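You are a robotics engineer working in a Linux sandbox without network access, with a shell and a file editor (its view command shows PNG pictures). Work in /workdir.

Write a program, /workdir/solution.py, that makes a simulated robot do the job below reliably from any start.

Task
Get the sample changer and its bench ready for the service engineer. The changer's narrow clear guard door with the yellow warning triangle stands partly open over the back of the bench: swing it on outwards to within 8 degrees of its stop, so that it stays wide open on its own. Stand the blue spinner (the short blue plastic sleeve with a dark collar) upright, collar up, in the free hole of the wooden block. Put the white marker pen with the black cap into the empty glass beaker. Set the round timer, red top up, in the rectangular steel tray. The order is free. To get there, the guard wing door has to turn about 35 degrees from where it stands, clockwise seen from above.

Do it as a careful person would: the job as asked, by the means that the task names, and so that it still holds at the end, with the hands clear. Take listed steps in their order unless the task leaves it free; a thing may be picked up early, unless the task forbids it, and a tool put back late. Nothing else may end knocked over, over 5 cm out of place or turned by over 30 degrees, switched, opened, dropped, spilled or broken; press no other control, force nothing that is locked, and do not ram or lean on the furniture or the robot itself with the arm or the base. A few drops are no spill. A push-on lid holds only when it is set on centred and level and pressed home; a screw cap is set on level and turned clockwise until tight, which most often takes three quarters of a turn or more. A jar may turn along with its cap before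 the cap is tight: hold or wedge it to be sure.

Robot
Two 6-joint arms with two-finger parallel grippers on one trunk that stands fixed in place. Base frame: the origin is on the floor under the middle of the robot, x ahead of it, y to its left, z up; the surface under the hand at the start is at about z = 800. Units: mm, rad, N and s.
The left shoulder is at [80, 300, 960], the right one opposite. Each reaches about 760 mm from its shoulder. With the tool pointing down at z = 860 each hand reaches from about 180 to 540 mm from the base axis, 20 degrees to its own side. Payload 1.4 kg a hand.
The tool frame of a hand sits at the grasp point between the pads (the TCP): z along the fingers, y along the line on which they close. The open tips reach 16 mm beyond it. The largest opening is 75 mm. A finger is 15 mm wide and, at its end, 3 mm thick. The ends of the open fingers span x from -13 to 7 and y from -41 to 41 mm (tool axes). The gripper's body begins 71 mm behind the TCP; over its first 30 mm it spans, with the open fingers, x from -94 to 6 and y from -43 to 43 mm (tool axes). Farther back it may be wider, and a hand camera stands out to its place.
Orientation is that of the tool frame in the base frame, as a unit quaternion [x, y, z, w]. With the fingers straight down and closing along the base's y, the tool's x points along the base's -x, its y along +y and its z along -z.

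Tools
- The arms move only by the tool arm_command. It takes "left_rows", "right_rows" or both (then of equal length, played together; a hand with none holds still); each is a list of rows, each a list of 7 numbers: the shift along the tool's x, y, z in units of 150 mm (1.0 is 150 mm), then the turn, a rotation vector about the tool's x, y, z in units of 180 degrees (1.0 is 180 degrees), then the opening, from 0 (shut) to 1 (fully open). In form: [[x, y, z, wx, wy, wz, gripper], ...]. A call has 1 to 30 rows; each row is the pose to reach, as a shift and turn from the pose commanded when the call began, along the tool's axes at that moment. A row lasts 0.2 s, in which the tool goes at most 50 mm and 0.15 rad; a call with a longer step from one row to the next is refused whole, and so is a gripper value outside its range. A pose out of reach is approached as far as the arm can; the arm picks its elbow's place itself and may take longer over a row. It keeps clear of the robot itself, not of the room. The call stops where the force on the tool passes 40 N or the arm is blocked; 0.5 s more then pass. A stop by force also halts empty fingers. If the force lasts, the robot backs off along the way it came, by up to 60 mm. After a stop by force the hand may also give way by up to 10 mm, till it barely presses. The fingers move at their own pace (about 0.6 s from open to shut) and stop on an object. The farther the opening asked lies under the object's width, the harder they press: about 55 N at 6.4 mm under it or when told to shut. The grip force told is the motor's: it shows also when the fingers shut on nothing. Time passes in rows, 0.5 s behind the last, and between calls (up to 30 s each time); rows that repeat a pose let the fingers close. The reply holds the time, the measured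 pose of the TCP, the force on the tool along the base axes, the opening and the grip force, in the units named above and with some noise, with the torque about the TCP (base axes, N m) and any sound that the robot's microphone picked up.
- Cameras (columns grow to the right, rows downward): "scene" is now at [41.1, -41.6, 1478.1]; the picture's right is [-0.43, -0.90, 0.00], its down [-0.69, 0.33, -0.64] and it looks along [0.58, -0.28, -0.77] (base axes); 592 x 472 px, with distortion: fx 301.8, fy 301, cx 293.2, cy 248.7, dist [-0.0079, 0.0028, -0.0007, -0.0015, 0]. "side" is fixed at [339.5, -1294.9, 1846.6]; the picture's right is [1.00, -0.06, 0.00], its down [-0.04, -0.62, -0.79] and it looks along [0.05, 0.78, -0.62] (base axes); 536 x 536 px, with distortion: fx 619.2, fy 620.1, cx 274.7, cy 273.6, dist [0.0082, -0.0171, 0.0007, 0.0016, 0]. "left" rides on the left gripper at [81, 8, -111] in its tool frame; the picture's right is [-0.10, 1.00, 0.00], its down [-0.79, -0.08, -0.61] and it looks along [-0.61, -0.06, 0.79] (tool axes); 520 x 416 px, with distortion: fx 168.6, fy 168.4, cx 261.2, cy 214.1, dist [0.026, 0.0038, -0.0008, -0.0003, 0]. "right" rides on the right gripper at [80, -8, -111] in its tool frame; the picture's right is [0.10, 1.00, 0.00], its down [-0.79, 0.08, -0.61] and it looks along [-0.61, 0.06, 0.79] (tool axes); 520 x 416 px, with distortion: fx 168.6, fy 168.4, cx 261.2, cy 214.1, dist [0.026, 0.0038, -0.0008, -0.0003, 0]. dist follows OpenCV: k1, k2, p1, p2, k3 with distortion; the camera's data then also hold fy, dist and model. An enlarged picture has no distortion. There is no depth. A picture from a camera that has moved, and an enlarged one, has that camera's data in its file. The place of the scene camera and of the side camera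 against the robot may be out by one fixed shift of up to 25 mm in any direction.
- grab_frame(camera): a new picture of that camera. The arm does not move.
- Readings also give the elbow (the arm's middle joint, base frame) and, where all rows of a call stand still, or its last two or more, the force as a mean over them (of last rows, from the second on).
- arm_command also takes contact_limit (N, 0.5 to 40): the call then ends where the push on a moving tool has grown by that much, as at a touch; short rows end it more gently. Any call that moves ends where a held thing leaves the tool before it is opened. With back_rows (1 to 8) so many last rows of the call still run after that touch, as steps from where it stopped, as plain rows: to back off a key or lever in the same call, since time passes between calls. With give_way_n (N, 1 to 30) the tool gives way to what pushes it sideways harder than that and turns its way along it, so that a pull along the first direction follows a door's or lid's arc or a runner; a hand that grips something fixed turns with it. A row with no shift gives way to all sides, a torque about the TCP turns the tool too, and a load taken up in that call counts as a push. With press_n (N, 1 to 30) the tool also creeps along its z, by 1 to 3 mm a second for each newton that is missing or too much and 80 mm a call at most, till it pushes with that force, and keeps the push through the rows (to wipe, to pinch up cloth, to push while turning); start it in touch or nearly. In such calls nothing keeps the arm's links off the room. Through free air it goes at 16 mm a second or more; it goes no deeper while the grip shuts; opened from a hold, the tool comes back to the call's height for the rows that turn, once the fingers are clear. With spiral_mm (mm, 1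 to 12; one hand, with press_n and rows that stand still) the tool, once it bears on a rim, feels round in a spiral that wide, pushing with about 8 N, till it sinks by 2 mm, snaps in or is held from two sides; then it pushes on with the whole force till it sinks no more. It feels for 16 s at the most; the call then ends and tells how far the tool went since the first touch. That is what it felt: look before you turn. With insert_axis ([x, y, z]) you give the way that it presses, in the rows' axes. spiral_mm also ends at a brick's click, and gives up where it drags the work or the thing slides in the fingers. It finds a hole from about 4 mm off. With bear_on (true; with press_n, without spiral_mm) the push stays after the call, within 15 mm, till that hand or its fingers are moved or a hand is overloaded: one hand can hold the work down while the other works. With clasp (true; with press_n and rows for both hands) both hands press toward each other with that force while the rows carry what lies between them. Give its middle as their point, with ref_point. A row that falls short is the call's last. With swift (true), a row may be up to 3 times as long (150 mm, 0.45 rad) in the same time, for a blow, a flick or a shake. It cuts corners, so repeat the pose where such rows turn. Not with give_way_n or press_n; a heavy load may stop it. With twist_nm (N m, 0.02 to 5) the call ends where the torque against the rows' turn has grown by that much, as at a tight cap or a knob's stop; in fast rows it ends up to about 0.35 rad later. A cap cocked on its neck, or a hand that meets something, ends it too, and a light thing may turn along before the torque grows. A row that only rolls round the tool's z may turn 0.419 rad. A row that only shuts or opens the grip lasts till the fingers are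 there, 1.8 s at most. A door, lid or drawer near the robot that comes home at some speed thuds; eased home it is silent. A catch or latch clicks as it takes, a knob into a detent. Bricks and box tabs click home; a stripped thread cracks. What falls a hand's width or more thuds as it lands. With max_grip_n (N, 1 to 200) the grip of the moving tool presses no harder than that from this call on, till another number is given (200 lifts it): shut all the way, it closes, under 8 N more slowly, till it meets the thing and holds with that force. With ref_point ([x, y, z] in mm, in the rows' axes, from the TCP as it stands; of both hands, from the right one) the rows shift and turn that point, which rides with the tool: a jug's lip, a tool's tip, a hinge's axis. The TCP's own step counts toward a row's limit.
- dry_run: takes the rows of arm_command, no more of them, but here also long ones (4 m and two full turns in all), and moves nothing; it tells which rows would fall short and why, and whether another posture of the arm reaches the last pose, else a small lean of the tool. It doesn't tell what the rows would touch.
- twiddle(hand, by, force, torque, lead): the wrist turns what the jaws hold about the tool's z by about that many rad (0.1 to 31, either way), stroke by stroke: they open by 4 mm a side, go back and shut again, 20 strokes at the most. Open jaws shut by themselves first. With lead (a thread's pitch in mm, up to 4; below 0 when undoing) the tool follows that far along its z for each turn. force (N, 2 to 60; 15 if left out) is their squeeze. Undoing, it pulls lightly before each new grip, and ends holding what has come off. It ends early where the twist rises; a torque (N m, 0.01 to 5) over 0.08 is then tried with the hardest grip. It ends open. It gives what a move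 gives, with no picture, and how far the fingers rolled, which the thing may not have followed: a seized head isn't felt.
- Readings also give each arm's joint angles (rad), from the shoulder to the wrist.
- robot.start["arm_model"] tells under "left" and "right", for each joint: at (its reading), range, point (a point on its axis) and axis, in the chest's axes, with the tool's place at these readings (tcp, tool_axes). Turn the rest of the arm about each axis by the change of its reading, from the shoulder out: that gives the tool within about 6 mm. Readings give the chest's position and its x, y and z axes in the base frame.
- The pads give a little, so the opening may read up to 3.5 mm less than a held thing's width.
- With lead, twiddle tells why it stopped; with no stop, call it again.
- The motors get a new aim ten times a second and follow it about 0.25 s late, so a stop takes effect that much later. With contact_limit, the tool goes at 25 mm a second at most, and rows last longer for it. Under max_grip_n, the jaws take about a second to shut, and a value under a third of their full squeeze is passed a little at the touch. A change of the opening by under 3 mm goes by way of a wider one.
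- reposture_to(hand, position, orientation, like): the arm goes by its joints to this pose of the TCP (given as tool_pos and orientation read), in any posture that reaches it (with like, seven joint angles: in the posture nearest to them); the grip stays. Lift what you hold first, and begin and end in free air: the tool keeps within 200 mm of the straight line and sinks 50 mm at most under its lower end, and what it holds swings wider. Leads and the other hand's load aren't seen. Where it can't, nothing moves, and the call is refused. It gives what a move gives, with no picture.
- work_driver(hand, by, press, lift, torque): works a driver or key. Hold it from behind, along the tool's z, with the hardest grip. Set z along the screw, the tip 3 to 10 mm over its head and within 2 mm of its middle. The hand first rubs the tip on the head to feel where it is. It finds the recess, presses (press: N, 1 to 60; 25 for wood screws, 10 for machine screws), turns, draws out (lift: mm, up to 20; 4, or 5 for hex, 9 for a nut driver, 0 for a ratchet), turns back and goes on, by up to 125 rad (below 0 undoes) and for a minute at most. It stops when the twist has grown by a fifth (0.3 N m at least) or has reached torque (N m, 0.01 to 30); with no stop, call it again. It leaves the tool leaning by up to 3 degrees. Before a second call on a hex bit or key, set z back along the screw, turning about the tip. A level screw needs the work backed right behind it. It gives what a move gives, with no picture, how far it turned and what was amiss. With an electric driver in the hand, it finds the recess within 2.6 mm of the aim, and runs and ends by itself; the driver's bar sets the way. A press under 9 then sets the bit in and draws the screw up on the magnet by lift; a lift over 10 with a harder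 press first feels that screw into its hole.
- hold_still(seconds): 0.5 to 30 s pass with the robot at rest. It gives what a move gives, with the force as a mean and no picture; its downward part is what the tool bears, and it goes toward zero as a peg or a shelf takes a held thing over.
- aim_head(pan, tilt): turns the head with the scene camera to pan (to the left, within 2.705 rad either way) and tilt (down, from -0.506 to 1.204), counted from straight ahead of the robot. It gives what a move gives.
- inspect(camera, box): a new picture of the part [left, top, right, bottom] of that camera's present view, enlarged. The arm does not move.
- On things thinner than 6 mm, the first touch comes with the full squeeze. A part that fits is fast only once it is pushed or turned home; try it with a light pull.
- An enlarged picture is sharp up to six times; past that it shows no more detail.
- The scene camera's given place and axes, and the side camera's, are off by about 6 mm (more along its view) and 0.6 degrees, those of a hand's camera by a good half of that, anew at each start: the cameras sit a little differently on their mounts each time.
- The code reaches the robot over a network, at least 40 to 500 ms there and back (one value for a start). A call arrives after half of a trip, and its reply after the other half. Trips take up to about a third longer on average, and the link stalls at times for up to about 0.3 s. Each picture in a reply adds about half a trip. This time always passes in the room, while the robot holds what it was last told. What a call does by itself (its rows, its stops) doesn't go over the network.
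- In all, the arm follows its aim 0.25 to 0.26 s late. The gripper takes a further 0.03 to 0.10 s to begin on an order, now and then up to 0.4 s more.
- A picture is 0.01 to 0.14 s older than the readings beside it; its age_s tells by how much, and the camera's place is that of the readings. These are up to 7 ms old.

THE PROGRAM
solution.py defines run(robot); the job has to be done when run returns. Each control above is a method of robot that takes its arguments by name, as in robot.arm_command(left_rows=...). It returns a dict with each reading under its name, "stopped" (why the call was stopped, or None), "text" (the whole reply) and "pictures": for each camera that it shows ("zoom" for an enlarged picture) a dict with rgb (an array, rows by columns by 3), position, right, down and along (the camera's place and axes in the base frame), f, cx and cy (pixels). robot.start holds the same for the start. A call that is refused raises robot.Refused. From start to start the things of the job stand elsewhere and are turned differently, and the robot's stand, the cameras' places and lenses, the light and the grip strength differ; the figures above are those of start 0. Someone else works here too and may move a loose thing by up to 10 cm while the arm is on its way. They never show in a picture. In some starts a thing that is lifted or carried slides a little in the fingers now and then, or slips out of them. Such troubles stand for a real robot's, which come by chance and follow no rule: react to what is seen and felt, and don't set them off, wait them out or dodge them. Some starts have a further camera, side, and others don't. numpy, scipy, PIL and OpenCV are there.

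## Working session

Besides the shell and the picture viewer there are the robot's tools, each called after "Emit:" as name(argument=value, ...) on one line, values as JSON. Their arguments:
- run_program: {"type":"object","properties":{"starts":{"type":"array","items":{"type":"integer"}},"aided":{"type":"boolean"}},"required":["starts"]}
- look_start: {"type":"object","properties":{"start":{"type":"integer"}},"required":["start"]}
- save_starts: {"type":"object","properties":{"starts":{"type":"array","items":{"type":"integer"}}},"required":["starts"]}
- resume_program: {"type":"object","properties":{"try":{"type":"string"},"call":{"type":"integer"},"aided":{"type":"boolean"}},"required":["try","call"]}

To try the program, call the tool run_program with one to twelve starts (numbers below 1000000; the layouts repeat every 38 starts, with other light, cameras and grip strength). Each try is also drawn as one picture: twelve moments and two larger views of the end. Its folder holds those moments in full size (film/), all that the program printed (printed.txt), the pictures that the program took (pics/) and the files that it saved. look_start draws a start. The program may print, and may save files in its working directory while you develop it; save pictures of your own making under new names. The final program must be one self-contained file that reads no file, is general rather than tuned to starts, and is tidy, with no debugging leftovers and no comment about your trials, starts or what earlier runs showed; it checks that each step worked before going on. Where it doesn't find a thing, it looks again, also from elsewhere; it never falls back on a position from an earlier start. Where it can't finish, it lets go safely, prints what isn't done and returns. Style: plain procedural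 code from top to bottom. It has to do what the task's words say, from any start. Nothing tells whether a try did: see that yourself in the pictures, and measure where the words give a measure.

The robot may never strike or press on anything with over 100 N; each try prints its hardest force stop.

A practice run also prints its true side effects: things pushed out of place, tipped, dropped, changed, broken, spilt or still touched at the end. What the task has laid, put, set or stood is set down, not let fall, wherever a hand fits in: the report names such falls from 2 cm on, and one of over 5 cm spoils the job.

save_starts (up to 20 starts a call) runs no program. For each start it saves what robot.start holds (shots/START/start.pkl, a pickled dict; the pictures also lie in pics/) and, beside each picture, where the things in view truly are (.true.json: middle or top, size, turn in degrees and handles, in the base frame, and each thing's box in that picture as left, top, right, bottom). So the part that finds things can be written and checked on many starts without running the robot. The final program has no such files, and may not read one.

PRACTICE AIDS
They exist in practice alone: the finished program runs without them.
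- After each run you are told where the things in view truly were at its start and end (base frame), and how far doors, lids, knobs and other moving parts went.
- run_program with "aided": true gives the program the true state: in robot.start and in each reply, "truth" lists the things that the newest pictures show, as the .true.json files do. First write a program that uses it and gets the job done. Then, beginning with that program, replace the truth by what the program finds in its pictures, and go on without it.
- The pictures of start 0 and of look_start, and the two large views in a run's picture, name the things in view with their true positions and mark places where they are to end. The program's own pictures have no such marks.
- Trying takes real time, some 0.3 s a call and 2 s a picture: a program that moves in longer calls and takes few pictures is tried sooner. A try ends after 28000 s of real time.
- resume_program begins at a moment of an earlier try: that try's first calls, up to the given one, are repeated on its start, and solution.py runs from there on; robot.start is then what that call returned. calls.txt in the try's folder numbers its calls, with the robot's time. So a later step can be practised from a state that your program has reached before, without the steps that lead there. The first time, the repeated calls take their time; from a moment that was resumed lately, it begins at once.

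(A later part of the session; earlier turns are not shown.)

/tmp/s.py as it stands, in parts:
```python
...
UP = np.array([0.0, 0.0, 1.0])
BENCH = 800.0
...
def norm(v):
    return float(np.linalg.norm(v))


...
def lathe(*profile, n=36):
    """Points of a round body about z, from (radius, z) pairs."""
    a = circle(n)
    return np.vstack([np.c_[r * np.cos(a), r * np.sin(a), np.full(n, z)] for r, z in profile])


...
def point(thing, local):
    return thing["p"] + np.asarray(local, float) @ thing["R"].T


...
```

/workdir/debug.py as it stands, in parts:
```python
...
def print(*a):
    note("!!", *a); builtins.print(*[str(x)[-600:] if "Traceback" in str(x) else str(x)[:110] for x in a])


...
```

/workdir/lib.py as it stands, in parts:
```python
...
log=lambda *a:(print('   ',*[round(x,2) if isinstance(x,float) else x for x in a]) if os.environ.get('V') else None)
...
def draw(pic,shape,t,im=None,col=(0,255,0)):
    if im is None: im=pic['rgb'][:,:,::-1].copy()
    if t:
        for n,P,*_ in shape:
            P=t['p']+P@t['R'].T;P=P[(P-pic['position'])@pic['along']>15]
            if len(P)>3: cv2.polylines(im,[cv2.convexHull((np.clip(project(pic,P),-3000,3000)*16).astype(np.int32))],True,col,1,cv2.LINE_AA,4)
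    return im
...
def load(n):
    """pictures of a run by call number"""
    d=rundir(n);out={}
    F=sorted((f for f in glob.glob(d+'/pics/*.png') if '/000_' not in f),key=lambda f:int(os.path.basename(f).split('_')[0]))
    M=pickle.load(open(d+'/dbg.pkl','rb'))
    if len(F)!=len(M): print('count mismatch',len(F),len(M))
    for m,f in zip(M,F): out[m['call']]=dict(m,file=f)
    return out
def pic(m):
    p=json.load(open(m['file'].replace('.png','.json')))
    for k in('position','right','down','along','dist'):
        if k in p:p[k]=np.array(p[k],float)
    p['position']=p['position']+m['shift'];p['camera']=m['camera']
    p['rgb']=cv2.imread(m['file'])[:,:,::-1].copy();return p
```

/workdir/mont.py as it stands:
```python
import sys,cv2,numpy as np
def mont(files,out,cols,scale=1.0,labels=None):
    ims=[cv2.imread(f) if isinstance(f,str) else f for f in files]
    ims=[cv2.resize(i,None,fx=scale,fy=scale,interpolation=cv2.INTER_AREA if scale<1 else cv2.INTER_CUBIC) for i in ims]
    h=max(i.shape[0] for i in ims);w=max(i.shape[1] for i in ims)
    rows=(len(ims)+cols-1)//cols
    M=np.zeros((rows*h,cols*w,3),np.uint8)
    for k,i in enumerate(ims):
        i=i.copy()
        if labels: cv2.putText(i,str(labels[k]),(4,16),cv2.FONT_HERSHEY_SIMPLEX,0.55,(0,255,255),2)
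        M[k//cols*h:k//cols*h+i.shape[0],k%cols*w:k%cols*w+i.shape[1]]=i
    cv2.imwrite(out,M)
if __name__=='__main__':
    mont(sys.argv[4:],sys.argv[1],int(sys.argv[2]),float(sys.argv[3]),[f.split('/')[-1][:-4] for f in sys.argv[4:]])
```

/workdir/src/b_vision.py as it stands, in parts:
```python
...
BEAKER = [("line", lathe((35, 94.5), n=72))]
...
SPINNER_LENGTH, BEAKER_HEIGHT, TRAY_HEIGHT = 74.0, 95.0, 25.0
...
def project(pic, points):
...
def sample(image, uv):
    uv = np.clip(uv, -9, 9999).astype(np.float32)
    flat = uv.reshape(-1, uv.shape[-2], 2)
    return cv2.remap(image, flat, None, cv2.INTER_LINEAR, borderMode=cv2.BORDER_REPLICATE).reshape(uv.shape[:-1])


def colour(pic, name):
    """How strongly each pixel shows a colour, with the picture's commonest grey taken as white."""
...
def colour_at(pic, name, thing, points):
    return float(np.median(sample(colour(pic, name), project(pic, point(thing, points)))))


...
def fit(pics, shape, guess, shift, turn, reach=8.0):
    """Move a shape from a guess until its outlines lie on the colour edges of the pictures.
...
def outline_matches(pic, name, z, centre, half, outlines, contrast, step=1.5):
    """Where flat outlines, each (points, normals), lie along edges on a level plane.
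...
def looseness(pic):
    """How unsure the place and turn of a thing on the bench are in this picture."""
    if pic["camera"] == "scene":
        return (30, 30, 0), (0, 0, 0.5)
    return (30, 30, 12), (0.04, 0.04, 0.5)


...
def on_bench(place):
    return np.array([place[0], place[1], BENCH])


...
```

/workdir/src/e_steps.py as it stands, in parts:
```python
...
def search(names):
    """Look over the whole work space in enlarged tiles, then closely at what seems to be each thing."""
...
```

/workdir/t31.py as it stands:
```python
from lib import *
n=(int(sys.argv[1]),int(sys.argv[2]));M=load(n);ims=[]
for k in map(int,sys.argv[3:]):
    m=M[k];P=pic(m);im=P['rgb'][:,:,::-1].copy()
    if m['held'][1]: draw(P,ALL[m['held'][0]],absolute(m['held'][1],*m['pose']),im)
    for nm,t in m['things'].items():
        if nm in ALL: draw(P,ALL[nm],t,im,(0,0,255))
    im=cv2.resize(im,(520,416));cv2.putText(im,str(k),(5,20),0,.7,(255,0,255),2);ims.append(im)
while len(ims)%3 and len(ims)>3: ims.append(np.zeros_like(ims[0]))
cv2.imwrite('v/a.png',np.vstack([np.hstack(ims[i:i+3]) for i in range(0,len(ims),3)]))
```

View /workdir/runs/020_start29/film.png

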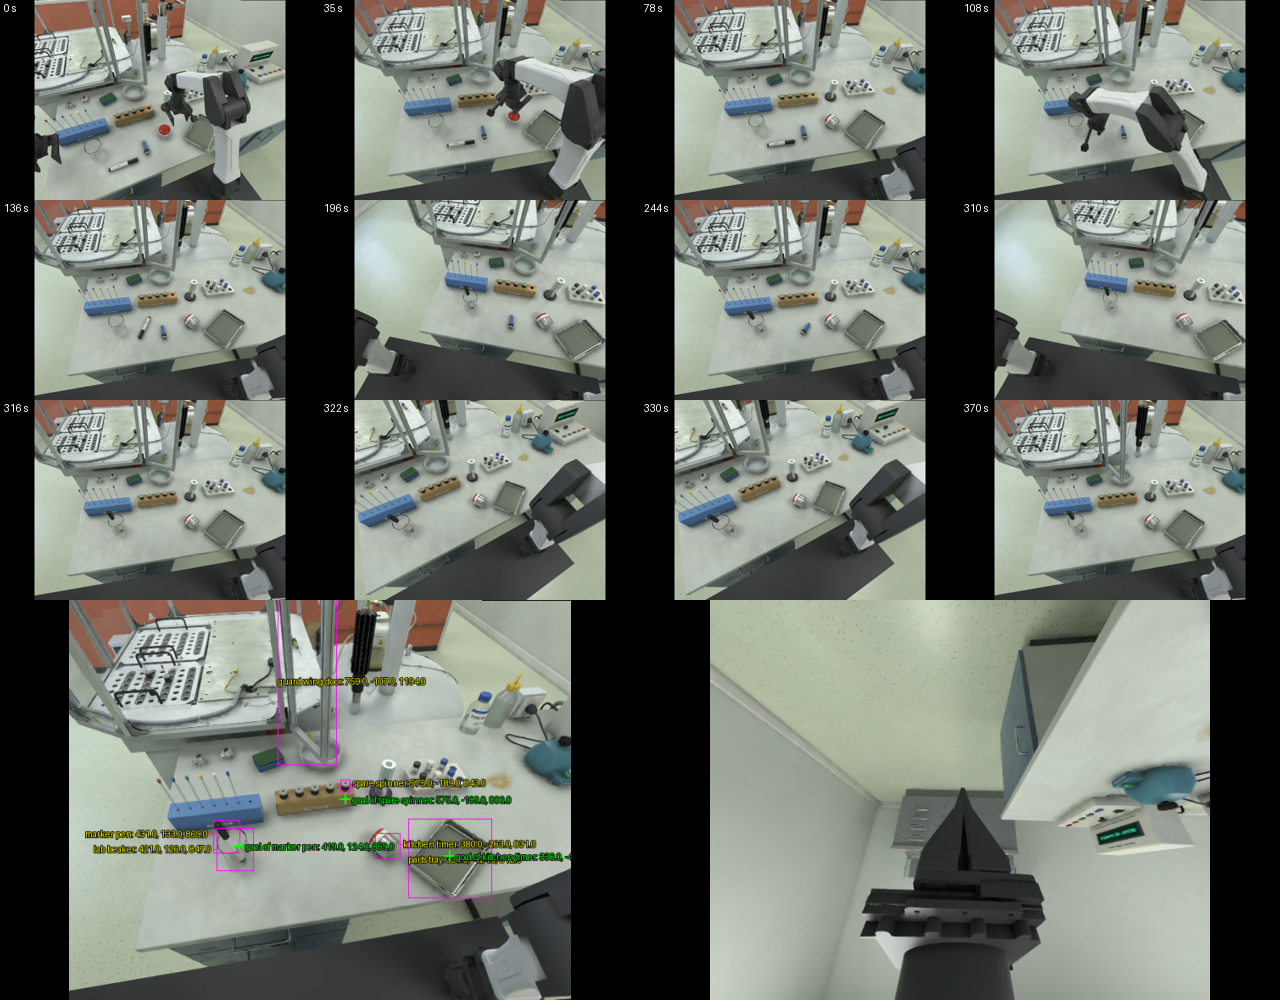

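```bash
cd /workdir && grep -E "^!!|plan|confirm|depth|foot|far |in hand|placing" runs/020_start1/log.txt | sed -E 's/ x \[[^]]*\]//; s/\([0-9. -]*\)$//' | cut -c1-130 | awk 'NR>18' | head -70; grep -E "door" runs/020_start1/log.txt | cut -c1-150
```

```text
[136 169] far pen {p [392.4 127.2 808. ] z [-39.  -42.    1.6] s 0.96} shift [-12.5 -27.8   0. ]
!! pen: it has been moved
[148 181] plan (0.55 pen left 0.00 0.52 None)
[153 194] far pen {p [392.5 127.1 808.1] z [-38.9 -42.    1.4] s 0.95} shift [-12.3 -28.    0. ]
!! pen: it has been moved
[165 206] plan (0.49 spinner right 3.14 -0.30 {p [372.7 -96.8 808. ] z [-42.7  37.8   5.2] s 0.80})
[170 217] far spinner {p [402.3 -55.3 801.6] z [-57.1   0.1   4.5] s 0.83} shift [ 1.7 -3.4 -0. ]
[180 225] in hand spinner [ 2.4 -0.   7.1] 69.23 -> [-3.4  0.4 13.2] [69.2  0. ] 
[199 247] plan (1.15 spinner right 0.00 0.52 None)
[204 260] far spinner {p [376.4 -98.1 808.9] z [-44.2  36.3   3.2] s 1.00} shift [-0.   0.4 -0. ]
[214 268] in hand spinner [-3.7  0.   7.3] -56.81 -> [-3.4 -0.2  5.7] [-56.8  -0.2] 
[214 268] placing 1.16 45.00 45 53.54
[221 277] confirm block ([-4.6  1.1 -6.9] [ 0.5  1.2 57.3] 0.91)
[221 277] in hand spinner [-3.4 -0.2  5.7] -56.83 -> [-4.2 -0.2  7.3] [-56.8  -0.1] 
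[228 283] in hand spinner [-4.2 -0.2  7.3] -56.83 -> [-3.   0.3  5. ] [-56.9  -0.1] 
[230 284] in hand spinner [-3.   0.3  5. ] -56.87 -> [-2.9  0.1  5.1] [-56.9  -0.1] 
[232 286] in hand spinner [-2.9  0.1  5.1] -56.92 -> [-3.1  0.2  4.6] [-57.   -0.1] 
[234 287] in hand spinner [-3.1  0.2  4.6] -56.95 -> [-3.  -0.1  4.8] [-57.  -0.] 
[236 288] in hand spinner [-3.  -0.1  4.8] -56.99 -> [-3.1 -0.3  4.9] [-57.   -0.1] 
[238 290] in hand spinner [-3.1 -0.3  4.9] -57.04 -> [-3.3  0.   4.6] [-57.1  -0. ] 
[239 296] depth 51.50
[254 309] plan (0.37 pen left 0.00 0.52 None)
[259 322] far pen {p [392.5 127.3 807.8] z [-39.  -42.    1.6] s 0.96} shift [-14.1 -24.7   0. ]
[270 332] in hand pen [-5.4  0.  10.8] -57.79 -> [-4.7  2.  11.4] [-58.3   0.5] 
[270 332] placing 1.18 -7.50 70 49.32
[275 339] in hand pen [-4.7  2.  11.4] -58.33 -> [-5.5  1.5 10.1] [-57.7  -0.1] 
[276 339] confirm beaker None
!! pen: the beaker is not where it was seen
[295 368] plan (0.13 pen left 0.00 0.52 None)
[300 381] far pen {p [395.7 121.8 804.7] z [-39.9 -41.1   1.3] s 0.93} shift [-1.4 -1.4 -0. ]
!! pen: it is not where it was seen
[314 396] plan (-0.02 pen left 0.00 0.52 None)
[319 409] far pen {p [435.1 188.5 809. ] z [-41.2 -39.8   0.3] s 0.96} shift [4.5 2.6 0. ]
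[328 417] in hand pen [-6.5 -0.   9.7] -59.48 -> [-4.5  1.9 10.2] [-59.9  -0.2] 
[328 417] placing 1.18 -7.50 70 49.32
[333 424] in hand pen [-4.5  1.9 10.2] -59.94 -> [-4.7  1.4  7.9] [-59.  -0.] 
[334 424] confirm beaker None
!! pen: the beaker is not where it was seen
[353 454] plan (-0.22 pen left 0.00 0.52 None)
[358 468] far pen {p [442.3 192.1 811.5] z [-42.2 -38.7   1.4] s 0.94} shift [1.  1.3 0. ]
[366 475] in hand pen [-4.8 -0.   9.4] -58.34 -> [-3.2  0.8 10.1] [-59.3  -0.8] 
[366 475] placing 1.18 -7.50 70 49.32
[371 482] in hand pen [-3.2  0.8 10.1] -59.34 -> [-3.7  0.8  9.2] [-58.9  -0.5] 
[372 482] confirm beaker None
!! pen: the beaker is not where it was seen
[391 512] plan (-0.44 pen left 0.00 0.52 None)
[396 525] far pen {p [450.5 187.6 812.2] z [-43.1 -37.8   0.1] s 0.97} shift [ 0.1 -0.2  0. ]
[406 534] in hand pen [-5.9 -0.   9.1] -59.88 -> [-4.4  0.8  7.1] [-60.3  -1.1] 
[406 534] placing 1.18 0.00 70 49.32
[411 541] in hand pen [-4.4  0.8  7.1] -60.27 -> [-4.8  0.5  5.9] [-60.   -0.8] 
[412 541] confirm beaker None
!! pen: the beaker is not where it was seen
[431 571] plan (-0.65 pen left 0.00 0.52 None)
[436 584] far pen {p [457.3 183.  813.1] z [-44.  -36.8  -0.1] s 0.96} shift [ 0.3 -0.1  0. ]
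[445 592] in hand pen [-5.6  0.   9.4] -60.03 -> [-5.1  0.8  9.1] [-59.7  -0.3] 
[445 592] placing 1.18 -7.50 70 49.32
[450 599] in hand pen [-5.1  0.8  9.1] -59.72 -> [-5.5  0.8  8.2] [-59.2  -0.4] 
[451 599] confirm beaker None
!! pen: the beaker is not where it was seen
[470 629] plan (-0.86 pen left 0.00 0.52 None)
[475 642] far pen {p [464.2 179.9 813.8] z [-44.4 -36.2  -0.2] s 0.97} shift [ 0.9 -0.1  0. ]
[484 650] in hand pen [-6.4  0.   8.9] -60.63 -> [-6.8  0.3  8.4] [-60.4  -0.1] 
[484 650] placing 1.18 0.00 70 49.32
[489 657] in hand pen [-6.8  0.3  8.4] -60.38 -> [-6.5  0.8  7.2] [-59.8  -0.2] 
[490 657] confirm beaker None
!! pen: the beaker is not where it was seen
[509 688] plan (-1.07 pen left 0.00 0.52 None)
[514 701] far pen {p [468.7 178.  814.5] z [-44.8 -35.7  -0.3] s 0.97} shift [-0.2  0.5  0. ]
[523 708] in hand pen [-4.9 -0.   9.8] -60.39 -> [-4.9  0.6  9.6] [-60.8  -0.5] 
[523 708] placing 1.18 0.00 70 49.32
[596 784] door {p [865.1 -29.7   0. ] x [-30.4 -48.6   0. ] z [ 0.   0.  57.3] s 0.90}
[596 784] door 15.00 0.17
[612 825] door {p [863.6 -29.7   0. ] x [-29.5 -49.1   0. ] z [ 0.   0.  57.3] s 0.89} -1.00
[612 825] door 12.00 0.24
[627 861] door {p [865.1 -29.7   0. ] x [-30.4 -48.6   0. ] z [ 0.   0.  57.3] s 0.90} 0.00
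[627 861] door 15.00 0.17
[642 896] door {p [865.1 -29.7   0. ] x [-30.4 -48.6   0. ] z [ 0.   0.  57.3] s 0.89} 0.00
[642 896] door 15.00 0.17
[657 932] door {p [863.6 -29.7   0. ] x [-29.5 -49.1   0. ] z [ 0.   0.  57.3] s 0.89} -1.00
!! Not done: pen, door
```

```bash
cd /workdir && cat > t32.py <<'E'
from lib import *
import re
v=lambda s:np.array(s.split(),float)
NAMES = {"timer": "kitchen timer", "tray": "parts tray", "spinner": "spare spinner", "pen": "marker pen", "beaker": "lab beaker"}
for d in sorted(glob.glob('runs/01[89]_*')+glob.glob('runs/02*')):
    L=open(d+'/log.txt').read().split('\n');s=d[5:].ljust(12);head=None;done=set()
    for l in L:
        if (m:=re.search(r'seen timer .* err \[([^\]]*)\]',l)) and head is None: head=v(m[1]);s+='head %4d%4d |'%tuple(head)
        if m:=re.search(r'plan \(\S+ (\w+) (\w+) (\S+) (\S+)',l): hand=m[2][0];tilt=m[4]
        if m:=re.search(r'(far|near) (\w+) \{p \[([^\]]*)\] x \[[^\]]*\] z \[([^\]]*)\]',l):
            c=v(m[3])+v(m[4])/57.3*{'timer':17,'spinner':37,'pen':67}[m[2]]
            if m[1]=='far': far=c
            near=c
        if m:=re.search(r'grasp (\w+) \[.*truth \(([^)]*)\)',l):
            if (m[1],hand,tilt) in done: continue
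            done.add((m[1],hand,tilt));t=v(m[2]);s+=' %s%s%s %d,%d,%d'%(hand.upper(),m[1][0],'*' if tilt=='0.52' else '',*np.round(near-t))
    print(s)
E
python3 t32.py; python3 t31.py 20 1 275 276 333
```

```text
018_start0  head   -9  -3 | Rp 0,8,3 Rp* -4,5,7 Rt -2,5,5 Rs 1,5,0 Rs* 0,-1,-3
018_start13 head   -6  13 | Rt -2,5,5 Rp -2,10,5 Lp* 0,-4,-1 Rs 1,5,3 Rs* -2,10,2
018_start2  head   -4  -3 | Rt -1,9,8 Ls -3,-6,-1 Ls* -5,0,-11 Lp* -14,0,-7 Ls -2,-6,-2 Rs* -8,11,4
018_start31 head   -8  -3 | Rt -1,-1,4 Rs 3,1,3 Rs* 0,-3,3 Lp* 7,0,10
019_start15 head    6   0 | Rt -2,3,6 Rs 3,4,3 Rs* 2,10,6 Lp -6,3,3 Lp* -4,5,-1
019_start20 head   -6  -4 | Rt 4,-5,8 Lp -1,3,-3 Lp* -6,5,0 Ls 2,3,-2 Rs* 5,1,11
019_start25 head   -4  -2 | Rt 0,2,6 Rs 1,5,2 Rs* -3,8,1 Rp 1,5,3 Rp* 0,3,4
019_start28 head    1   8 | Rt 0,18,8 Ls -3,12,-3 Ls* -1,22,-8 Lp* -6,18,7
019_start32 head   16  -5 | Rt 4,4,5 Rp 1,3,4 Rp 0,2,2 Lp* 11,0,10 Rs 0,5,1 Rs* -4,-1,-2
019_start34 head    6   1 | Rt -1,7,5 Rp -4,12,6 Lp* 8,8,10 Rs -2,9,3 Rs* -7,7,-2
019_start4  head   -1   4 | Rt -5,5,7 Ls 0,-11,8 Ls -2,-10,3 Ls* -9,-17,7 Lp* -5,-14,-3
019_start8  head    2  -5 | Rt -3,8,6 Rp -2,13,9 Lp* 1,-1,2 Rs -1,11,4 Rs* -8,7,-1
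020_start1  head    0 -10 | Rt -1,-5,2 Rp 4,-3,-2 Rs 2,-5,-3 Rs* 4,-3,-2 Lp* -13,-29,-2
020_start11 head   23  -7 | Rt -6,19,11 Lp 1,-4,-6 Lp* 2,-1,0 Ls 1,-3,-1 Ls 1,-4,-1 Rs* -11,13,4
020_start16 head   -4   1 | Rt -3,8,8 Ls -1,-9,1 Ls* 0,-9,-1 Lp* 2,-7,1
020_start22 head    2 -10 | Rt -1,5,6 Lp 0,6,-2 Lp* 3,-5,5 Ls 8,-13,7 Rs* -2,14,11 Ls* -2,1,-3
020_start29 head   -7  13 | Rt 1,4,6 Rp -3,11,7 Rp* -6,5,0 Rs 0,6,2 Rs* -7,6,-4
020_start3  head   -5 -18 | Rt 2,-2,3 Rp 4,-6,-2 Lp* -2,12,8 Rs 2,-6,-1 Rs* 2,-12,-1
020_start37 head    0   0 | Lp -1,-9,-5 Lp* -4,-1,-3 Ls -2,-7,-1 Rs* -5,11,0 Rt -1,7,5
020_start5  head   -9  -1 | Rt -1,5,6 Lp 1,-13,-2 Lp* -3,-8,-3 Rs -2,8,4 Rs* -5,6,3
```

View /workdir/v/a.png

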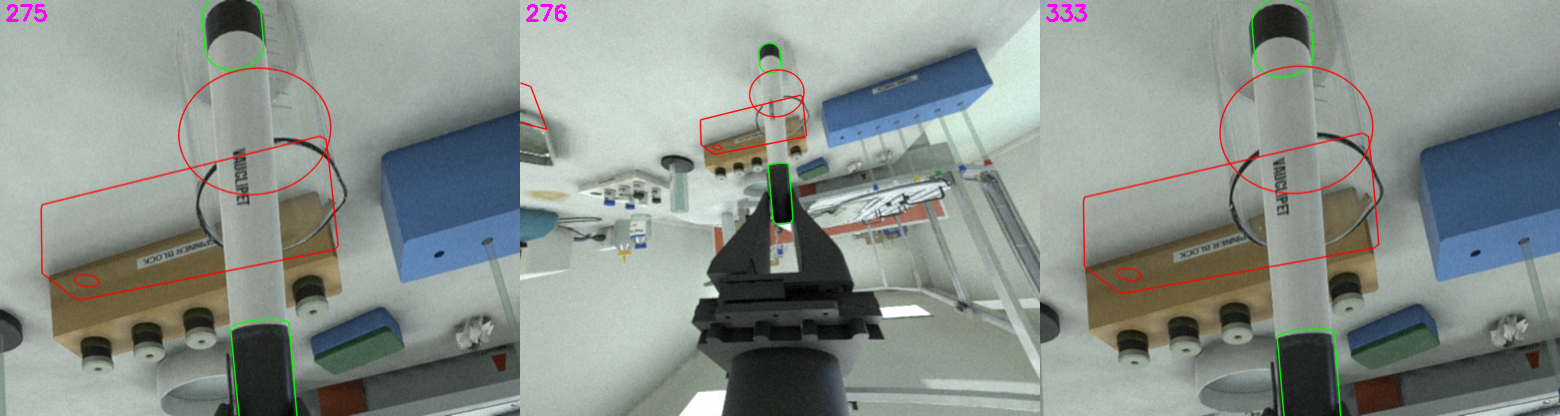

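```bash
cd /workdir && cat > t33.py <<'E'
from lib import *
import re
# all hand-camera looks at the beaker
C=[]
for d in sorted(glob.glob('runs/01[789]_*')+glob.glob('runs/02*')):
    n=(int(d[5:8]),int(d.split('start')[1]));M=load(n);L=open(d+'/log.txt').read()
    for m in re.finditer(r'\[(\d+) \d+\] confirm beaker (.*)',L):
        k=int(m[1]);ks=[k]
        if 'zoom' not in M[k]['file']: ks=[k-1,k]
        C.append((n,ks,m[2][:60],[M[j] for j in ks]))
pickle.dump(C,open('beak.pkl','wb'))
for n,ks,s,_ in C: print(n,ks,s)
E
python3 t33.py; python3 t31.py 20 22 $(grep -E "confirm beaker" runs/020_start22/log.txt | sed -E 's/\[([0-9]+).*/\1/' | awk 'NR==1{print $1-1, $1} NR==7{print $1}')
```

```text
(17, 0) [421] ([3.4 2.8 9.4] [-0.7 -3.1 57.2] 0.72)
(17, 13) [135] ([6.7 2.6 2.3] [-0.8  0.6 57.3] 0.60)
(17, 2) [170] ([ 12.  -13.7  -2.4] [-1.1  4.  57.2] 0.58)
(18, 0) [247] ([2.4 1.5 8.2] [-0.3 -3.  57.2] 0.72)
(18, 13) [114] ([7.6 2.4 1.9] [-1.   0.7 57.3] 0.60)
(18, 2) [181] ([ 13.5 -10.9  -3.9] [-1.3  3.3 57.2] 0.52)
(18, 31) [167] ([5.4 5.4 6.2] [-2.8 -1.1 57.2] 0.70)
(19, 15) [209] ([ 1.8 -9.8  1.3] [-0.5  2.4 57.2] 0.65)
(19, 20) [170] ([10.7 -9.8  0.7] [-3.   1.9 57.2] 0.62)
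(19, 25) [218] ([3.6 3.3 9.4] [-2.3 -1.9 57.2] 0.67)
(19, 28) [212] ([ -4.6 -17.8 -17.9] [ 2.5  0.8 57.2] 0.81)
(19, 32) [148] ([ 5.6 10.4 -2.4] [-1.2 -0.8 57.3] 0.55)
(19, 34) [115] ([ 4.9  6.7 -5.8] [-0.7 -1.9 57.3] 0.70)
(19, 4) [269, 270] ([ 8.4  5.2 15.7] [-0.8 -0.1 57.3] 0.45)
(19, 8) [168] ([6.  2.9 1.7] [-1.2  0.6 57.3] 0.63)
(20, 1) [275, 276] None
(20, 1) [333, 334] None
(20, 1) [371, 372] None
(20, 1) [411, 412] None
(20, 1) [450, 451] None
(20, 1) [489, 490] None
(20, 1) [528, 529] None
(20, 11) [131] ([ 0.7  9.  -0.1] [-0.3 -2.5 57.2] 0.72)
(20, 16) [187] ([ 5.  11.5  4.8] [-1.4 -1.8 57.3] 0.63)
(20, 22) [113, 114] None
(20, 22) [150, 151] None
(20, 22) [187, 188] None
(20, 22) [227, 228] None
(20, 22) [265, 266] None
(20, 22) [508, 509] None
(20, 22) [563] ([ 9.4 -7.7 14.7] [-1.7 -1.2 57.3] 0.42)
(20, 29) [165] ([ 8.   6.6 14.5] [-0.9 -4.1 57.1] 0.63)
(20, 3) [133, 134] ([-13.4  -4.5  -0.6] [-0.3 -0.8 57.3] 0.45)
(20, 37) [77] ([ 9.  -6.3  1.6] [-1.6  1.5 57.3] 0.68)
(20, 5) [145] ([10.   0.1  5.5] [-2.7  0.6 57.2] 0.67)
```

View /workdir/v/a.png

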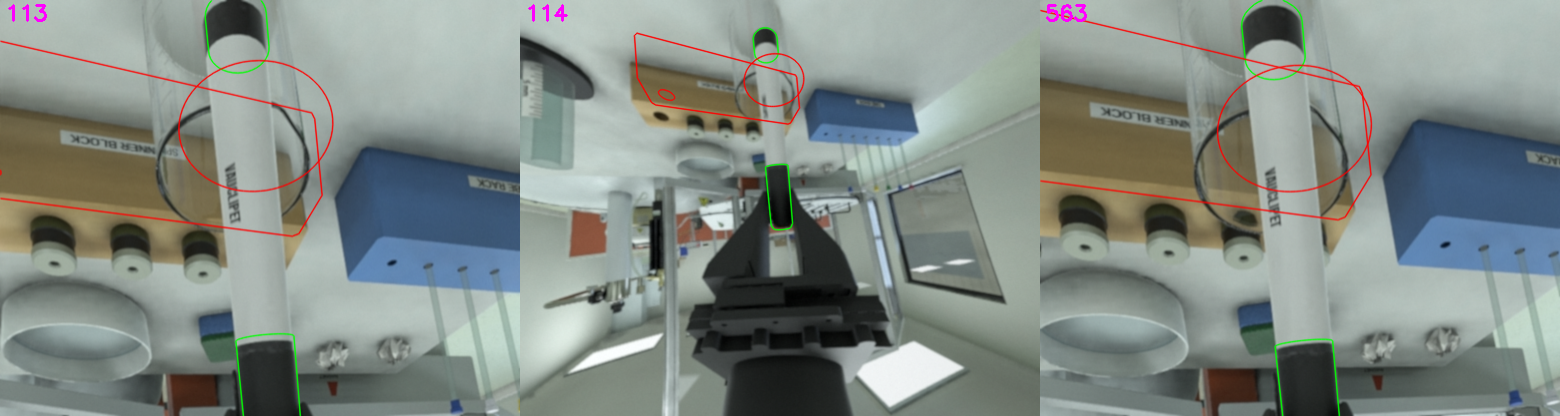

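```bash
cd /workdir && cat > t34.py <<'E'
from lib import *
C=pickle.load(open('beak.pkl','rb'));ims=[]
for n,ks,s,ms in C:
    if (n,ks[0]) not in [((20,1),275),((20,22),113),((19,4),269),((20,3),133)]: continue
    m=ms[0];P=pic(m);centre=m['things']['beaker']['p']+95*UP
    ring = lathe((1, 0), n=120)[:, :2];radii=(29, 30.5, 32, 34, 36, 38, 40)
    im=cv2.cvtColor(np.clip(colour(P,'line')*400,0,255).astype(np.uint8),cv2.COLOR_GRAY2BGR)
    for score, place, k in outline_matches(P, "line", 895, centre, 45,[(r * ring, ring) for r in radii], 0.015):
        t = fit([P], BEAKER, {"p": on_bench(place), "R": np.eye(3)}, *looseness(P), reach=5)
        print(n,round(score,2),place-centre,radii[k],'fit',t['p']+95*t['R'][:,2]-centre,round(t['score'],2),round(colour_at(P, "line", t, lathe((34.2, 94.5), n=72)),2))
        draw(P,BEAKER,t,im)
    ims.append(im)
cv2.imwrite('v/a.png',np.vstack([np.hstack(ims[:2]),np.hstack(ims[2:])]))
E
python3 t34.py
```

```text
(19, 4) 0.5 [30.  10.5 -0. ] 38 fit [12.9  5.8 16.2] 0.4 0.1
(19, 4) 0.27 [15.  9. -0.] 30.5 fit [16.1 10.5  0.5] 0.12 0.01
(19, 4) 0.15 [21. 24. -0.] 29 fit [17.7 26.8  1.7] 0.08 0.01
(19, 4) 0.14 [ 27. -45.  -0.] 38 fit [ 32.  -44.2   0.4] 0.12 0.01
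(20, 1) 0.45 [40.5  0.  -0. ] 40 fit [35.9  4.9  4.9] 0.18 0.03
(20, 1) 0.21 [39. 15. -0.] 29 fit [38.3 16.1 -0.1] 0.12 0.02
(20, 1) 0.2 [25.5  3.  -0. ] 29 fit [21.5  1.9 12.9] 0.37 0.04
(20, 1) 0.16 [ 45. -15.  -0.] 30.5 fit [46.5 -9.4 -0.5] 0.22 0.02
(20, 22) 0.45 [25.5 -4.5 -0. ] 40 fit [10.9 -7.6  9.2] 0.33 0.05
(20, 22) 0.22 [40.5 -3.  -0. ] 34 fit [27.4 -5.7  7.2] 0.28 0.02
(20, 22) 0.2 [10.5 -3.  -0. ] 30.5 fit [13.  -4.1  1.3] 0.08 0.01
(20, 22) 0.15 [ 33. -18.  -0.] 29 fit [ 28.8 -16.8   1.9] 0.1 0.01
(20, 3) 0.43 [-13.5  -4.5  -0. ] 30.5 fit [-11.4  -6.3  -2.5] 0.37 0.06
(20, 3) 0.2 [37.5 22.5 -0. ] 29 fit [47.7 20.8 -7.7] 0.15 0.02
(20, 3) 0.15 [ 34.5 -42.   -0. ] 29 fit [ 44.8 -41.1  -7.9] 0.2 0.04
(20, 3) 0.14 [ 39.  -19.5  -0. ] 29 fit [ 38.3 -16.3   2.3] 0.1 0.01
```

View /workdir/v/a.png

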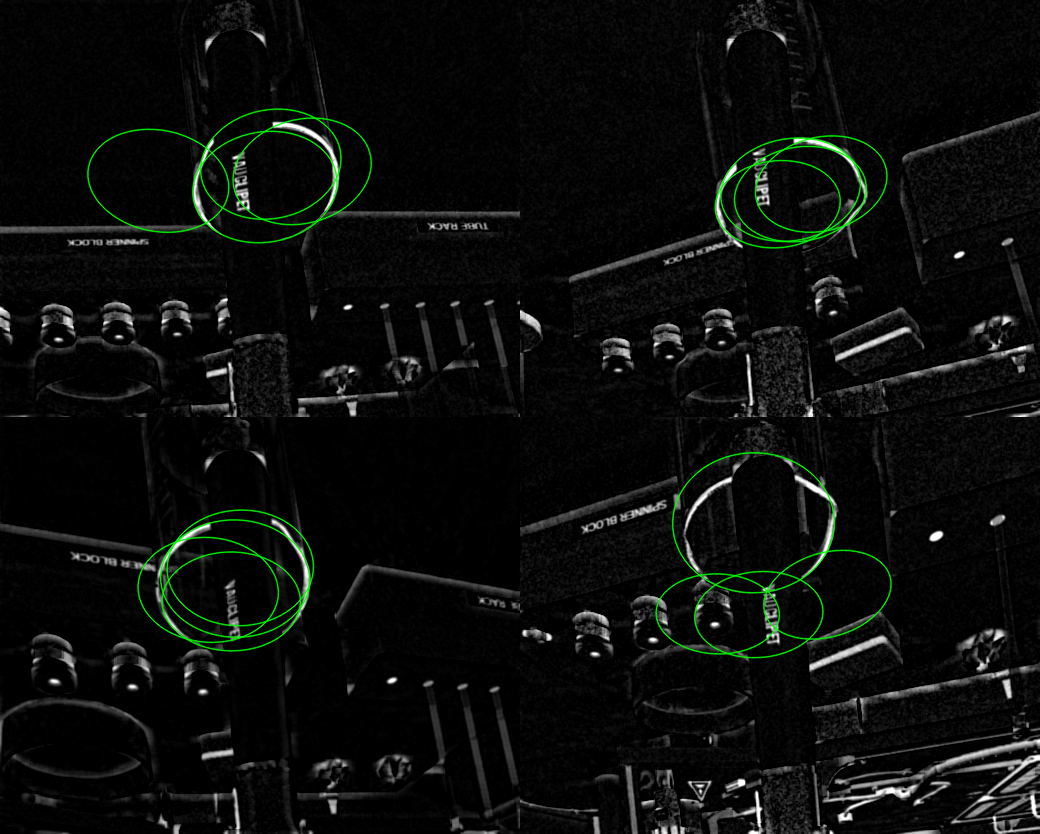

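```bash
cd /workdir && cat > t35.py <<'E'
from lib import *
C=pickle.load(open('beak.pkl','rb'));ims=[];seen=set()
def cands(pic,centre,half):
    ring = lathe((1, 0), n=120)[:, :2]
    radii = np.arange(28, 44, 1.5)
    out=[]
    for s, place, k in outline_matches(pic, "line", BENCH + BEAKER_HEIGHT, centre, half, [(r * ring, ring) for r in radii], 0.015):
        place = place + (pic["position"] - place) * (1 - 34.2 / radii[k])
        t = fit([pic], BEAKER, {"p": place - BEAKER_HEIGHT * UP, "R": np.eye(3)}, (30,30,12),(0.07,0.07,0), reach=3)
        line=sample(colour(pic,'line'),project(pic,point(t,lathe(*[(r,94.5) for r in(33.2,34.2,35.2)],n=72)))).reshape(3,-1).max(0)
        out.append((round(s,2),round(t['score'],2),round((line>0.15).mean(),2),t))
    return out
for n,ks,s,ms in C:
    if n in seen and ks[0] not in(563,508): continue
    seen.add(n)
    for m,half in zip(ms,(60,130)):
        P=pic(m);centre=m['things']['beaker']['p']+95*UP
        o=sorted(cands(P,centre,half),key=lambda c:-c[1]-c[2]);t=o[0][3]
        print(n,half,*['%.2f/%.2f/%.2f'%c[:3] for c in o[:2]],point(t,[0,0,95])-centre,t['R'][:2,2]*57.3)
        if half==60: ims.append(cv2.resize(draw(P,BEAKER,t),(260,208)))
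cv2.imwrite('v/a.png',np.vstack([np.hstack(ims[i:i+6]) for i in range(len(ims)-18,len(ims),6)]))
E
python3 t35.py
```

```text
(17, 0) 60 0.57/0.70/0.78 0.24/0.20/0.38 [ 2.4 -2.3  9.3] [-0.6 -3.3]
(17, 13) 60 0.42/0.63/0.67 0.21/0.20/0.32 [5.6 3.5 2.1] [-0.9  0.7]
(17, 2) 60 0.39/0.58/0.61 0.16/0.20/0.25 [10.4 -7.  -2.9] [-1.2  4.4]
(18, 0) 60 0.58/0.73/0.79 0.21/0.24/0.31 [ 1.8 -3.5  8. ] [-0.3 -3.1]
(18, 13) 60 0.42/0.58/0.72 0.23/0.18/0.38 [6.5 3.5 1.2] [-1.1  0. ]
(18, 2) 60 0.36/0.60/0.62 0.17/0.17/0.25 [10.1 -5.5 -3.4] [-1.5  4.4]
(18, 31) 60 0.53/0.68/0.75 0.23/0.20/0.28 [0.9 3.5 5.9] [-2.9 -1.2]
(19, 15) 60 0.50/0.63/0.69 0.20/0.20/0.25 [ 1.3 -5.8  1. ] [-0.7  2.6]
(19, 20) 60 0.40/0.63/0.67 0.19/0.17/0.32 [ 6.4 -6.1 -0.4] [-3.5  1.7]
(19, 25) 60 0.49/0.67/0.72 0.20/0.17/0.33 [-0.1  0.3  9.1] [-2.5 -2.1]
(19, 28) 60 0.48/0.79/0.76 0.12/0.09/0.25 [ -0.2 -16.4 -18.3] [2.5 0.6]
(19, 32) 60 0.52/0.60/0.67 0.18/0.27/0.40 [ 3.9  8.9 -2.7] [-1.4 -1. ]
(19, 34) 60 0.41/0.65/0.76 0.22/0.25/0.29 [ 3.5  3.6 -5.8] [-0.8 -2.1]
(19, 4) 60 0.52/0.67/0.68 0.32/0.17/0.46 [ 9.3  5.7 17.3] [-6.   1.4]
(19, 4) 130 0.47/0.55/0.57 0.28/0.42/0.51 [ 3.   3.8 21.3] [-3.1  0.7]
(19, 8) 60 0.42/0.60/0.69 0.25/0.27/0.42 [4.6 3.7 1.2] [-1.4  0.6]
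(20, 1) 60 0.45/0.45/0.67 0.30/0.18/0.51 [ 7.5  3.5 28.1] [-3.2  4.6]
(20, 1) 130 0.41/0.57/0.56 0.31/0.47/0.43 [ 1.6  4.2 31.9] [-1.8  2.6]
(20, 11) 60 0.47/0.68/0.72 0.23/0.17/0.36 [ 0.2  5.  -0.4] [-0.4 -2.7]
(20, 16) 60 0.48/0.68/0.65 0.17/0.13/0.26 [2.7 8.5 4.8] [-1.8 -1.9]
(20, 22) 60 0.45/0.63/0.64 0.22/0.22/0.36 [  4.8 -10.6  18.3] [-6.4  0.7]
(20, 22) 130 0.38/0.57/0.54 0.28/0.33/0.36 [ -0.6 -12.5  22. ] [-4.1  2.2]
(20, 22) 60 0.49/0.58/0.68 0.26/0.32/0.46 [  4.1 -10.3  19.5] [-6.1  0.6]
(20, 22) 130 0.42/0.48/0.61 0.24/0.25/0.36 [ -2.9 -12.3  24.2] [-1.5  0.5]
(20, 22) 60 0.48/0.57/0.68 0.24/0.30/0.46 [  3.8 -11.4  19.1] [-6.1  0.7]
(20, 29) 60 0.51/0.62/0.67 0.27/0.25/0.38 [ 6.6  0.1 14.2] [-1.  -4.4]
(20, 3) 60 0.42/0.62/0.68 0.21/0.20/0.28 [  2.7  -6.8 -11.5] [1.3 1.8]
(20, 3) 130 0.38/0.45/0.68 0.32/0.52/0.35 [  1.8  -6.9 -10.6] [0.  2.2]
(20, 37) 60 0.44/0.68/0.71 0.19/0.17/0.31 [ 6.5 -3.8  1.3] [-1.9  1.5]
(20, 5) 60 0.48/0.63/0.71 0.20/0.20/0.29 [5.8 1.  5.3] [-2.9  0.6]
```

View /workdir/v/a.png

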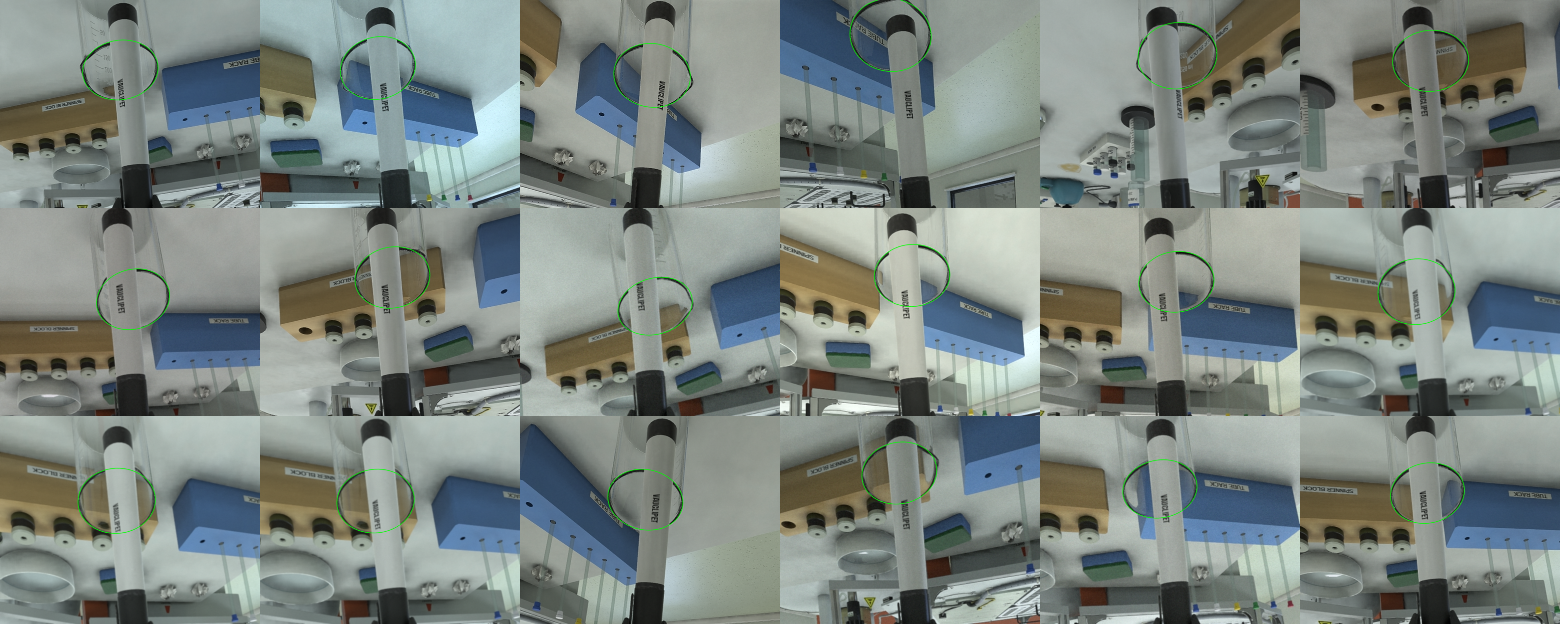

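```bash
cd /workdir && cat > t36.py <<'E'
import re,glob,numpy as np,sys
v=lambda s:np.array(s.split(),float)
for f in sorted(glob.glob('runs/0*/log.txt')):
    if int(f[5:8])<int(sys.argv[1]): continue
    L=open(f).read().split('\n');first=True
    for i,l in enumerate(L):
        if 'grasp ' in l: first=True;g=i
        if m:=re.search(r'\[(\d+) \d+\] in hand (\w+) \[([^\]]*)\] (\S+) -> \[([^\]]*)\] \[([^\]]*)\] \((.*)\)',l):
            d=v(m[5])-v(m[3]);t=v(m[6])[0]-float(m[4]);s=v(m[7])
            if (np.linalg.norm(d)>10 or abs(t)>4 or s.max()<0.45) and not (s.max()<0.45 and 'hole' in L[i+1]): print(f[5:16],m[1],m[2],'lift' if first else 'later','d',np.round(d),'turn %.0f'%t,'best %.2f'%s.max())
            first=False
        if 'slipped' in l: print(f[5:16],l,'|',[x for x in L[:i] if ' mv ' in x][-1][4:125])
E
python3 t36.py 10; grep -E "^!!|plan|confirm|depth|in hand spinner|truth spinner" runs/020_start22/log.txt | sed -E 's/ x \[[^]]*\]//' | cut -c1-130 | grep -n "" | sed -n '/plan.*spinner right 0.00 0.52/,$p' | head -32
```

```text
012_start4/ !! timer: it slipped from the fingers | #37 mv r n12 to [ 347.6 -256.5  877.4] err [ 50.  137.   15.2] rot 7.2 F [-1.9 -1.4 -0.6] open 0.0  stopped in row 8 (rig
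012_start4/ !! pen: it slipped from the fingers | #269 mv l n4 to [273.8 222.  835.3] err [-0.2  0.4  1.2] rot 0.0 F [-0.1  0.1  2.2] open 0.0  
017_start0/ !! pen: it slipped from the fingers | #77 mv r n22 to [ 340.5   55.6 1043.2] err [   4.5  -37.  -114.6] rot 42.2 F [-0.2 -0.5  0.6] open 0.0  stopped in row 14
018_start0/ !! pen: it slipped from the fingers | #75 mv r n1 to [334.9 -33.3 863.8] err [0.9 0.2 0.1] rot 0.2 F [0.5 1.3 0.4] open 0.0  stopped in row 1 (right hand): the
019_start20 45 timer lift d [0. 0. 0.] turn -0 best 0.43
019_start20 50 timer later d [0. 0. 0.] turn -0 best 0.43
019_start20 53 timer later d [0. 0. 0.] turn -0 best 0.40
019_start32 51 timer later d [0. 1. 9.] turn -16 best 0.52
019_start32 !! pen: it slipped from the fingers | #78 mv r n1 to [318.9 -28.1 860.4] err [-0.7 -0.5 -1.4] rot 0.5 F [-3.7 -4.3  0. ] open 0.0  stopped in row 1 (right hand
019_start34 198 spinner lift d [-11.  -0.  12.] turn 17 best 0.83
019_start4/ !! timer: it slipped from the fingers | #46 mv r n12 to [ 347.4 -256.2  886.4] err [23.2 43.6 11.1] rot 2.6 F [ 2.5 -0.1  1.1] open 0.0  stopped in row 12 (right
019_start4/ 151 spinner lift d [-3. -0. 11.] turn -9 best 0.62
019_start8/ !! timer: it slipped from the fingers | #61 mv r n15 to [ 360.4 -418.7  909.4] err [ 10.  124.5 -10.5] rot 29.2 F [3.7 0.  0.9] open 0.0  stopped in row 11 (righ
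019_start8/ 89 timer lift d [12. -0. 29.] turn 1 best 0.83
019_start8/ 242 spinner later d [ 0.  1. -1.] turn 9 best 0.80
020_start1/ !! pen: it slipped from the fingers | #566 mv l n25 to [ 365.7   26.9 1009.2] err [  3.5  32.1 -40. ] rot 33.4 F [-1.4  2.5 -0.8] open 0.0  stopped in row 20 (
020_start11 59 timer lift d [0. 0. 0.] turn 0 best 0.43
020_start16 118 spinner later d [0. 0. 0.] turn -0 best 0.23
020_start22 77 pen lift d [0. 0. 0.] turn 0 best 0.37
020_start22 300 spinner lift d [-8. -0.  1.] turn -9 best 0.57
020_start22 341 spinner later d [-3. -0.  7.] turn 17 best 0.53
020_start22 344 spinner later d [ 2.  1. -5.] turn 8 best 0.68
020_start22 440 spinner later d [0. 0. 0.] turn 0 best 0.30
020_start29 66 timer lift d [13. -1. 41.] turn -0 best 0.78
020_start29 !! timer: it slipped from the fingers | #70 mv r n15 to [ 338.6 -417.2  950.1] err [27.3 57.1 -5.7] rot 32.0 F [-5.1  0.7 -1.4] open 0.0  stopped in row 11 (righ
020_start37 109 spinner lift d [-7. -1.  7.] turn 0 best 0.70
020_start5/ 106 pen lift d [-11.   1.  10.] turn 9 best 0.61
020_start5/ !! pen: it slipped from the fingers | #109 mv l n1 to [267.2 235.1 877.8] err [  0.4  -0.5 -24.5] rot 0.3 F [-0.7 -0.4 -1. ] open 0.0  stopped in row 1 (left h
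21:[319 489] plan (0.64 spinner right 0.00 0.52 None)
22:[335 521] in hand spinner [-3.8 -0.   5.1] -57.24 -> [-2.8 -0.   3.5] [-57.3  -0.4] (1.00 0.72 0.90 0.67 0.83 0.53 0.37 0.23)
23:[341 532] confirm block ([ 9.9 -9.1  7.9] [-2.9  0.8 57.2] 0.91)
24:[341 532] in hand spinner [-2.8 -0.   3.5] -57.26 -> [-5.9 -0.4 10.5] [-40.1  -0. ] (0.48 0.35 0.35 0.53 0.23 0.13 0.03 0.02)
25:[344 535] in hand spinner [-5.9 -0.4 10.5] -40.07 -> [-3.7  0.5  5.4] [-31.6   0.5] (0.62 0.68 0.43 0.55 0.35 0.37 0.37 0.13)
26:[344 535] truth spinner [  1.  -4. 135.] 10 176.00 (901.00 980.00)
27:[346 537] in hand spinner [-3.7  0.5  5.4] -31.59 -> [-3.6  0.4  6. ] [-31.7   0.5] (0.90 0.62 0.58 0.47 0.45 0.80 0.45 0.23)
28:[346 537] truth spinner [ -7.  -8. 106.] 8 177.00 (872.00 951.00)
29:[348 539] in hand spinner [-3.6  0.4  6. ] -31.69 -> [-4.   0.3  5.7] [-31.8   0.6] (0.90 0.58 0.62 0.47 0.38 0.80 0.38 0.37)
30:[348 539] truth spinner [ -7.  -5. 109.] 8 177.00 (875.00 954.00)
31:[350 541] in hand spinner [-4.   0.3  5.7] -31.76 -> [-3.9  0.5  6.1] [-31.8   0.7] (0.88 0.60 0.58 0.47 0.43 0.77 0.30 0.32)
32:[350 541] truth spinner [ -6.  -4. 110.] 9 177.00 (876.00 955.00)
33:[352 543] in hand spinner [-3.9  0.5  6.1] -31.84 -> [-4.2  0.3  6.6] [-31.9   0.6] (0.87 0.60 0.58 0.43 0.62 0.53 0.53 0.23)
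34:[352 543] truth spinner [-7. -4. 96.] 9 177.00 (863.00 941.00)
35:[354 544] in hand spinner [-4.2  0.3  6.6] -31.90 -> [-4.   0.3  6.6] [-32.    0.6] (0.88 0.60 0.62 0.45 0.43 0.78 0.33 0.23)
36:[354 544] truth spinner [-8. -5. 91.] 8 177.00 (858.00 936.00)
37:[356 546] in hand spinner [-4.   0.3  6.6] -31.97 -> [-4.1 -0.1  6.8] [-32.    0.5] (0.90 0.60 0.62 0.45 0.43 0.80 0.33 0.18)
38:[356 546] truth spinner [-8. -5. 91.] 8 177.00 (858.00 936.00)
39:[358 558] depth 23.15
40:!! spinner: there is no room at its place
41:[385 603] plan (0.47 spinner left 3.14 -0.30 {p [323.8 107.4 808. ] z [-11.1  56.    5.2] s 0.80})
42:[404 632] in hand spinner [7.2 0.  8.4] 69.19 -> [12.2 -1.4 10.9] [69.2 -0.5] (0.55 0.25 0.28 0.12 0.13 0.50 0.33 0.12)
43:[422 658] plan (0.67 spinner left 0.00 0.52 None)
44:[435 680] in hand spinner [-4.7  0.   7.7] -55.29 -> [-1.8 -0.6  8.3] [-55.3   0.2] (0.95 0.72 0.90 0.63 0.70 0.85 0.42 0.27)
45:[440 688] confirm block ([  1.8 -19.7  15.5] [-4.2  1.4 57.1] 0.81)
46:[440 688] in hand spinner [-1.8 -0.6  8.3] -55.32 -> [-1.8 -0.6  8.3] [-55.3   0.2] (0.30 0.15 0.20 0.22 0.12 0.10 -0.08 -0.10)
47:[443 692] in hand spinner [-1.8 -0.6  8.3] -55.32 -> [-1.8 -0.6  8.3] [-55.3   0.2] (0.23 0.13 0.08 0.15 0.08 -0.02 -0.03 -0.03)
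48:[443 692] truth spinner [ 24.   4. 138.] 40 126.00 (906.00 983.00)
49:[445 694] in hand spinner [-1.8 -0.6  8.3] -55.32 -> [-1.8 -0.6  8.3] [-55.3   0.2] (0.22 0.13 0.08 0.17 0.12 0.02 0.02 0.03)
50:[445 694] truth spinner [ 27.   8. 125.] 40 127.00 (893.00 970.00)
51:[447 696] in hand spinner [-1.8 -0.6  8.3] -55.32 -> [-1.8 -0.6  8.3] [-55.3   0.2] (0.22 0.13 0.15 0.17 0.07 0.07 0.02 0.00)
52:[447 696] truth spinner [ 25.   9. 115.] 40 127.00 (883.00 960.00)
```

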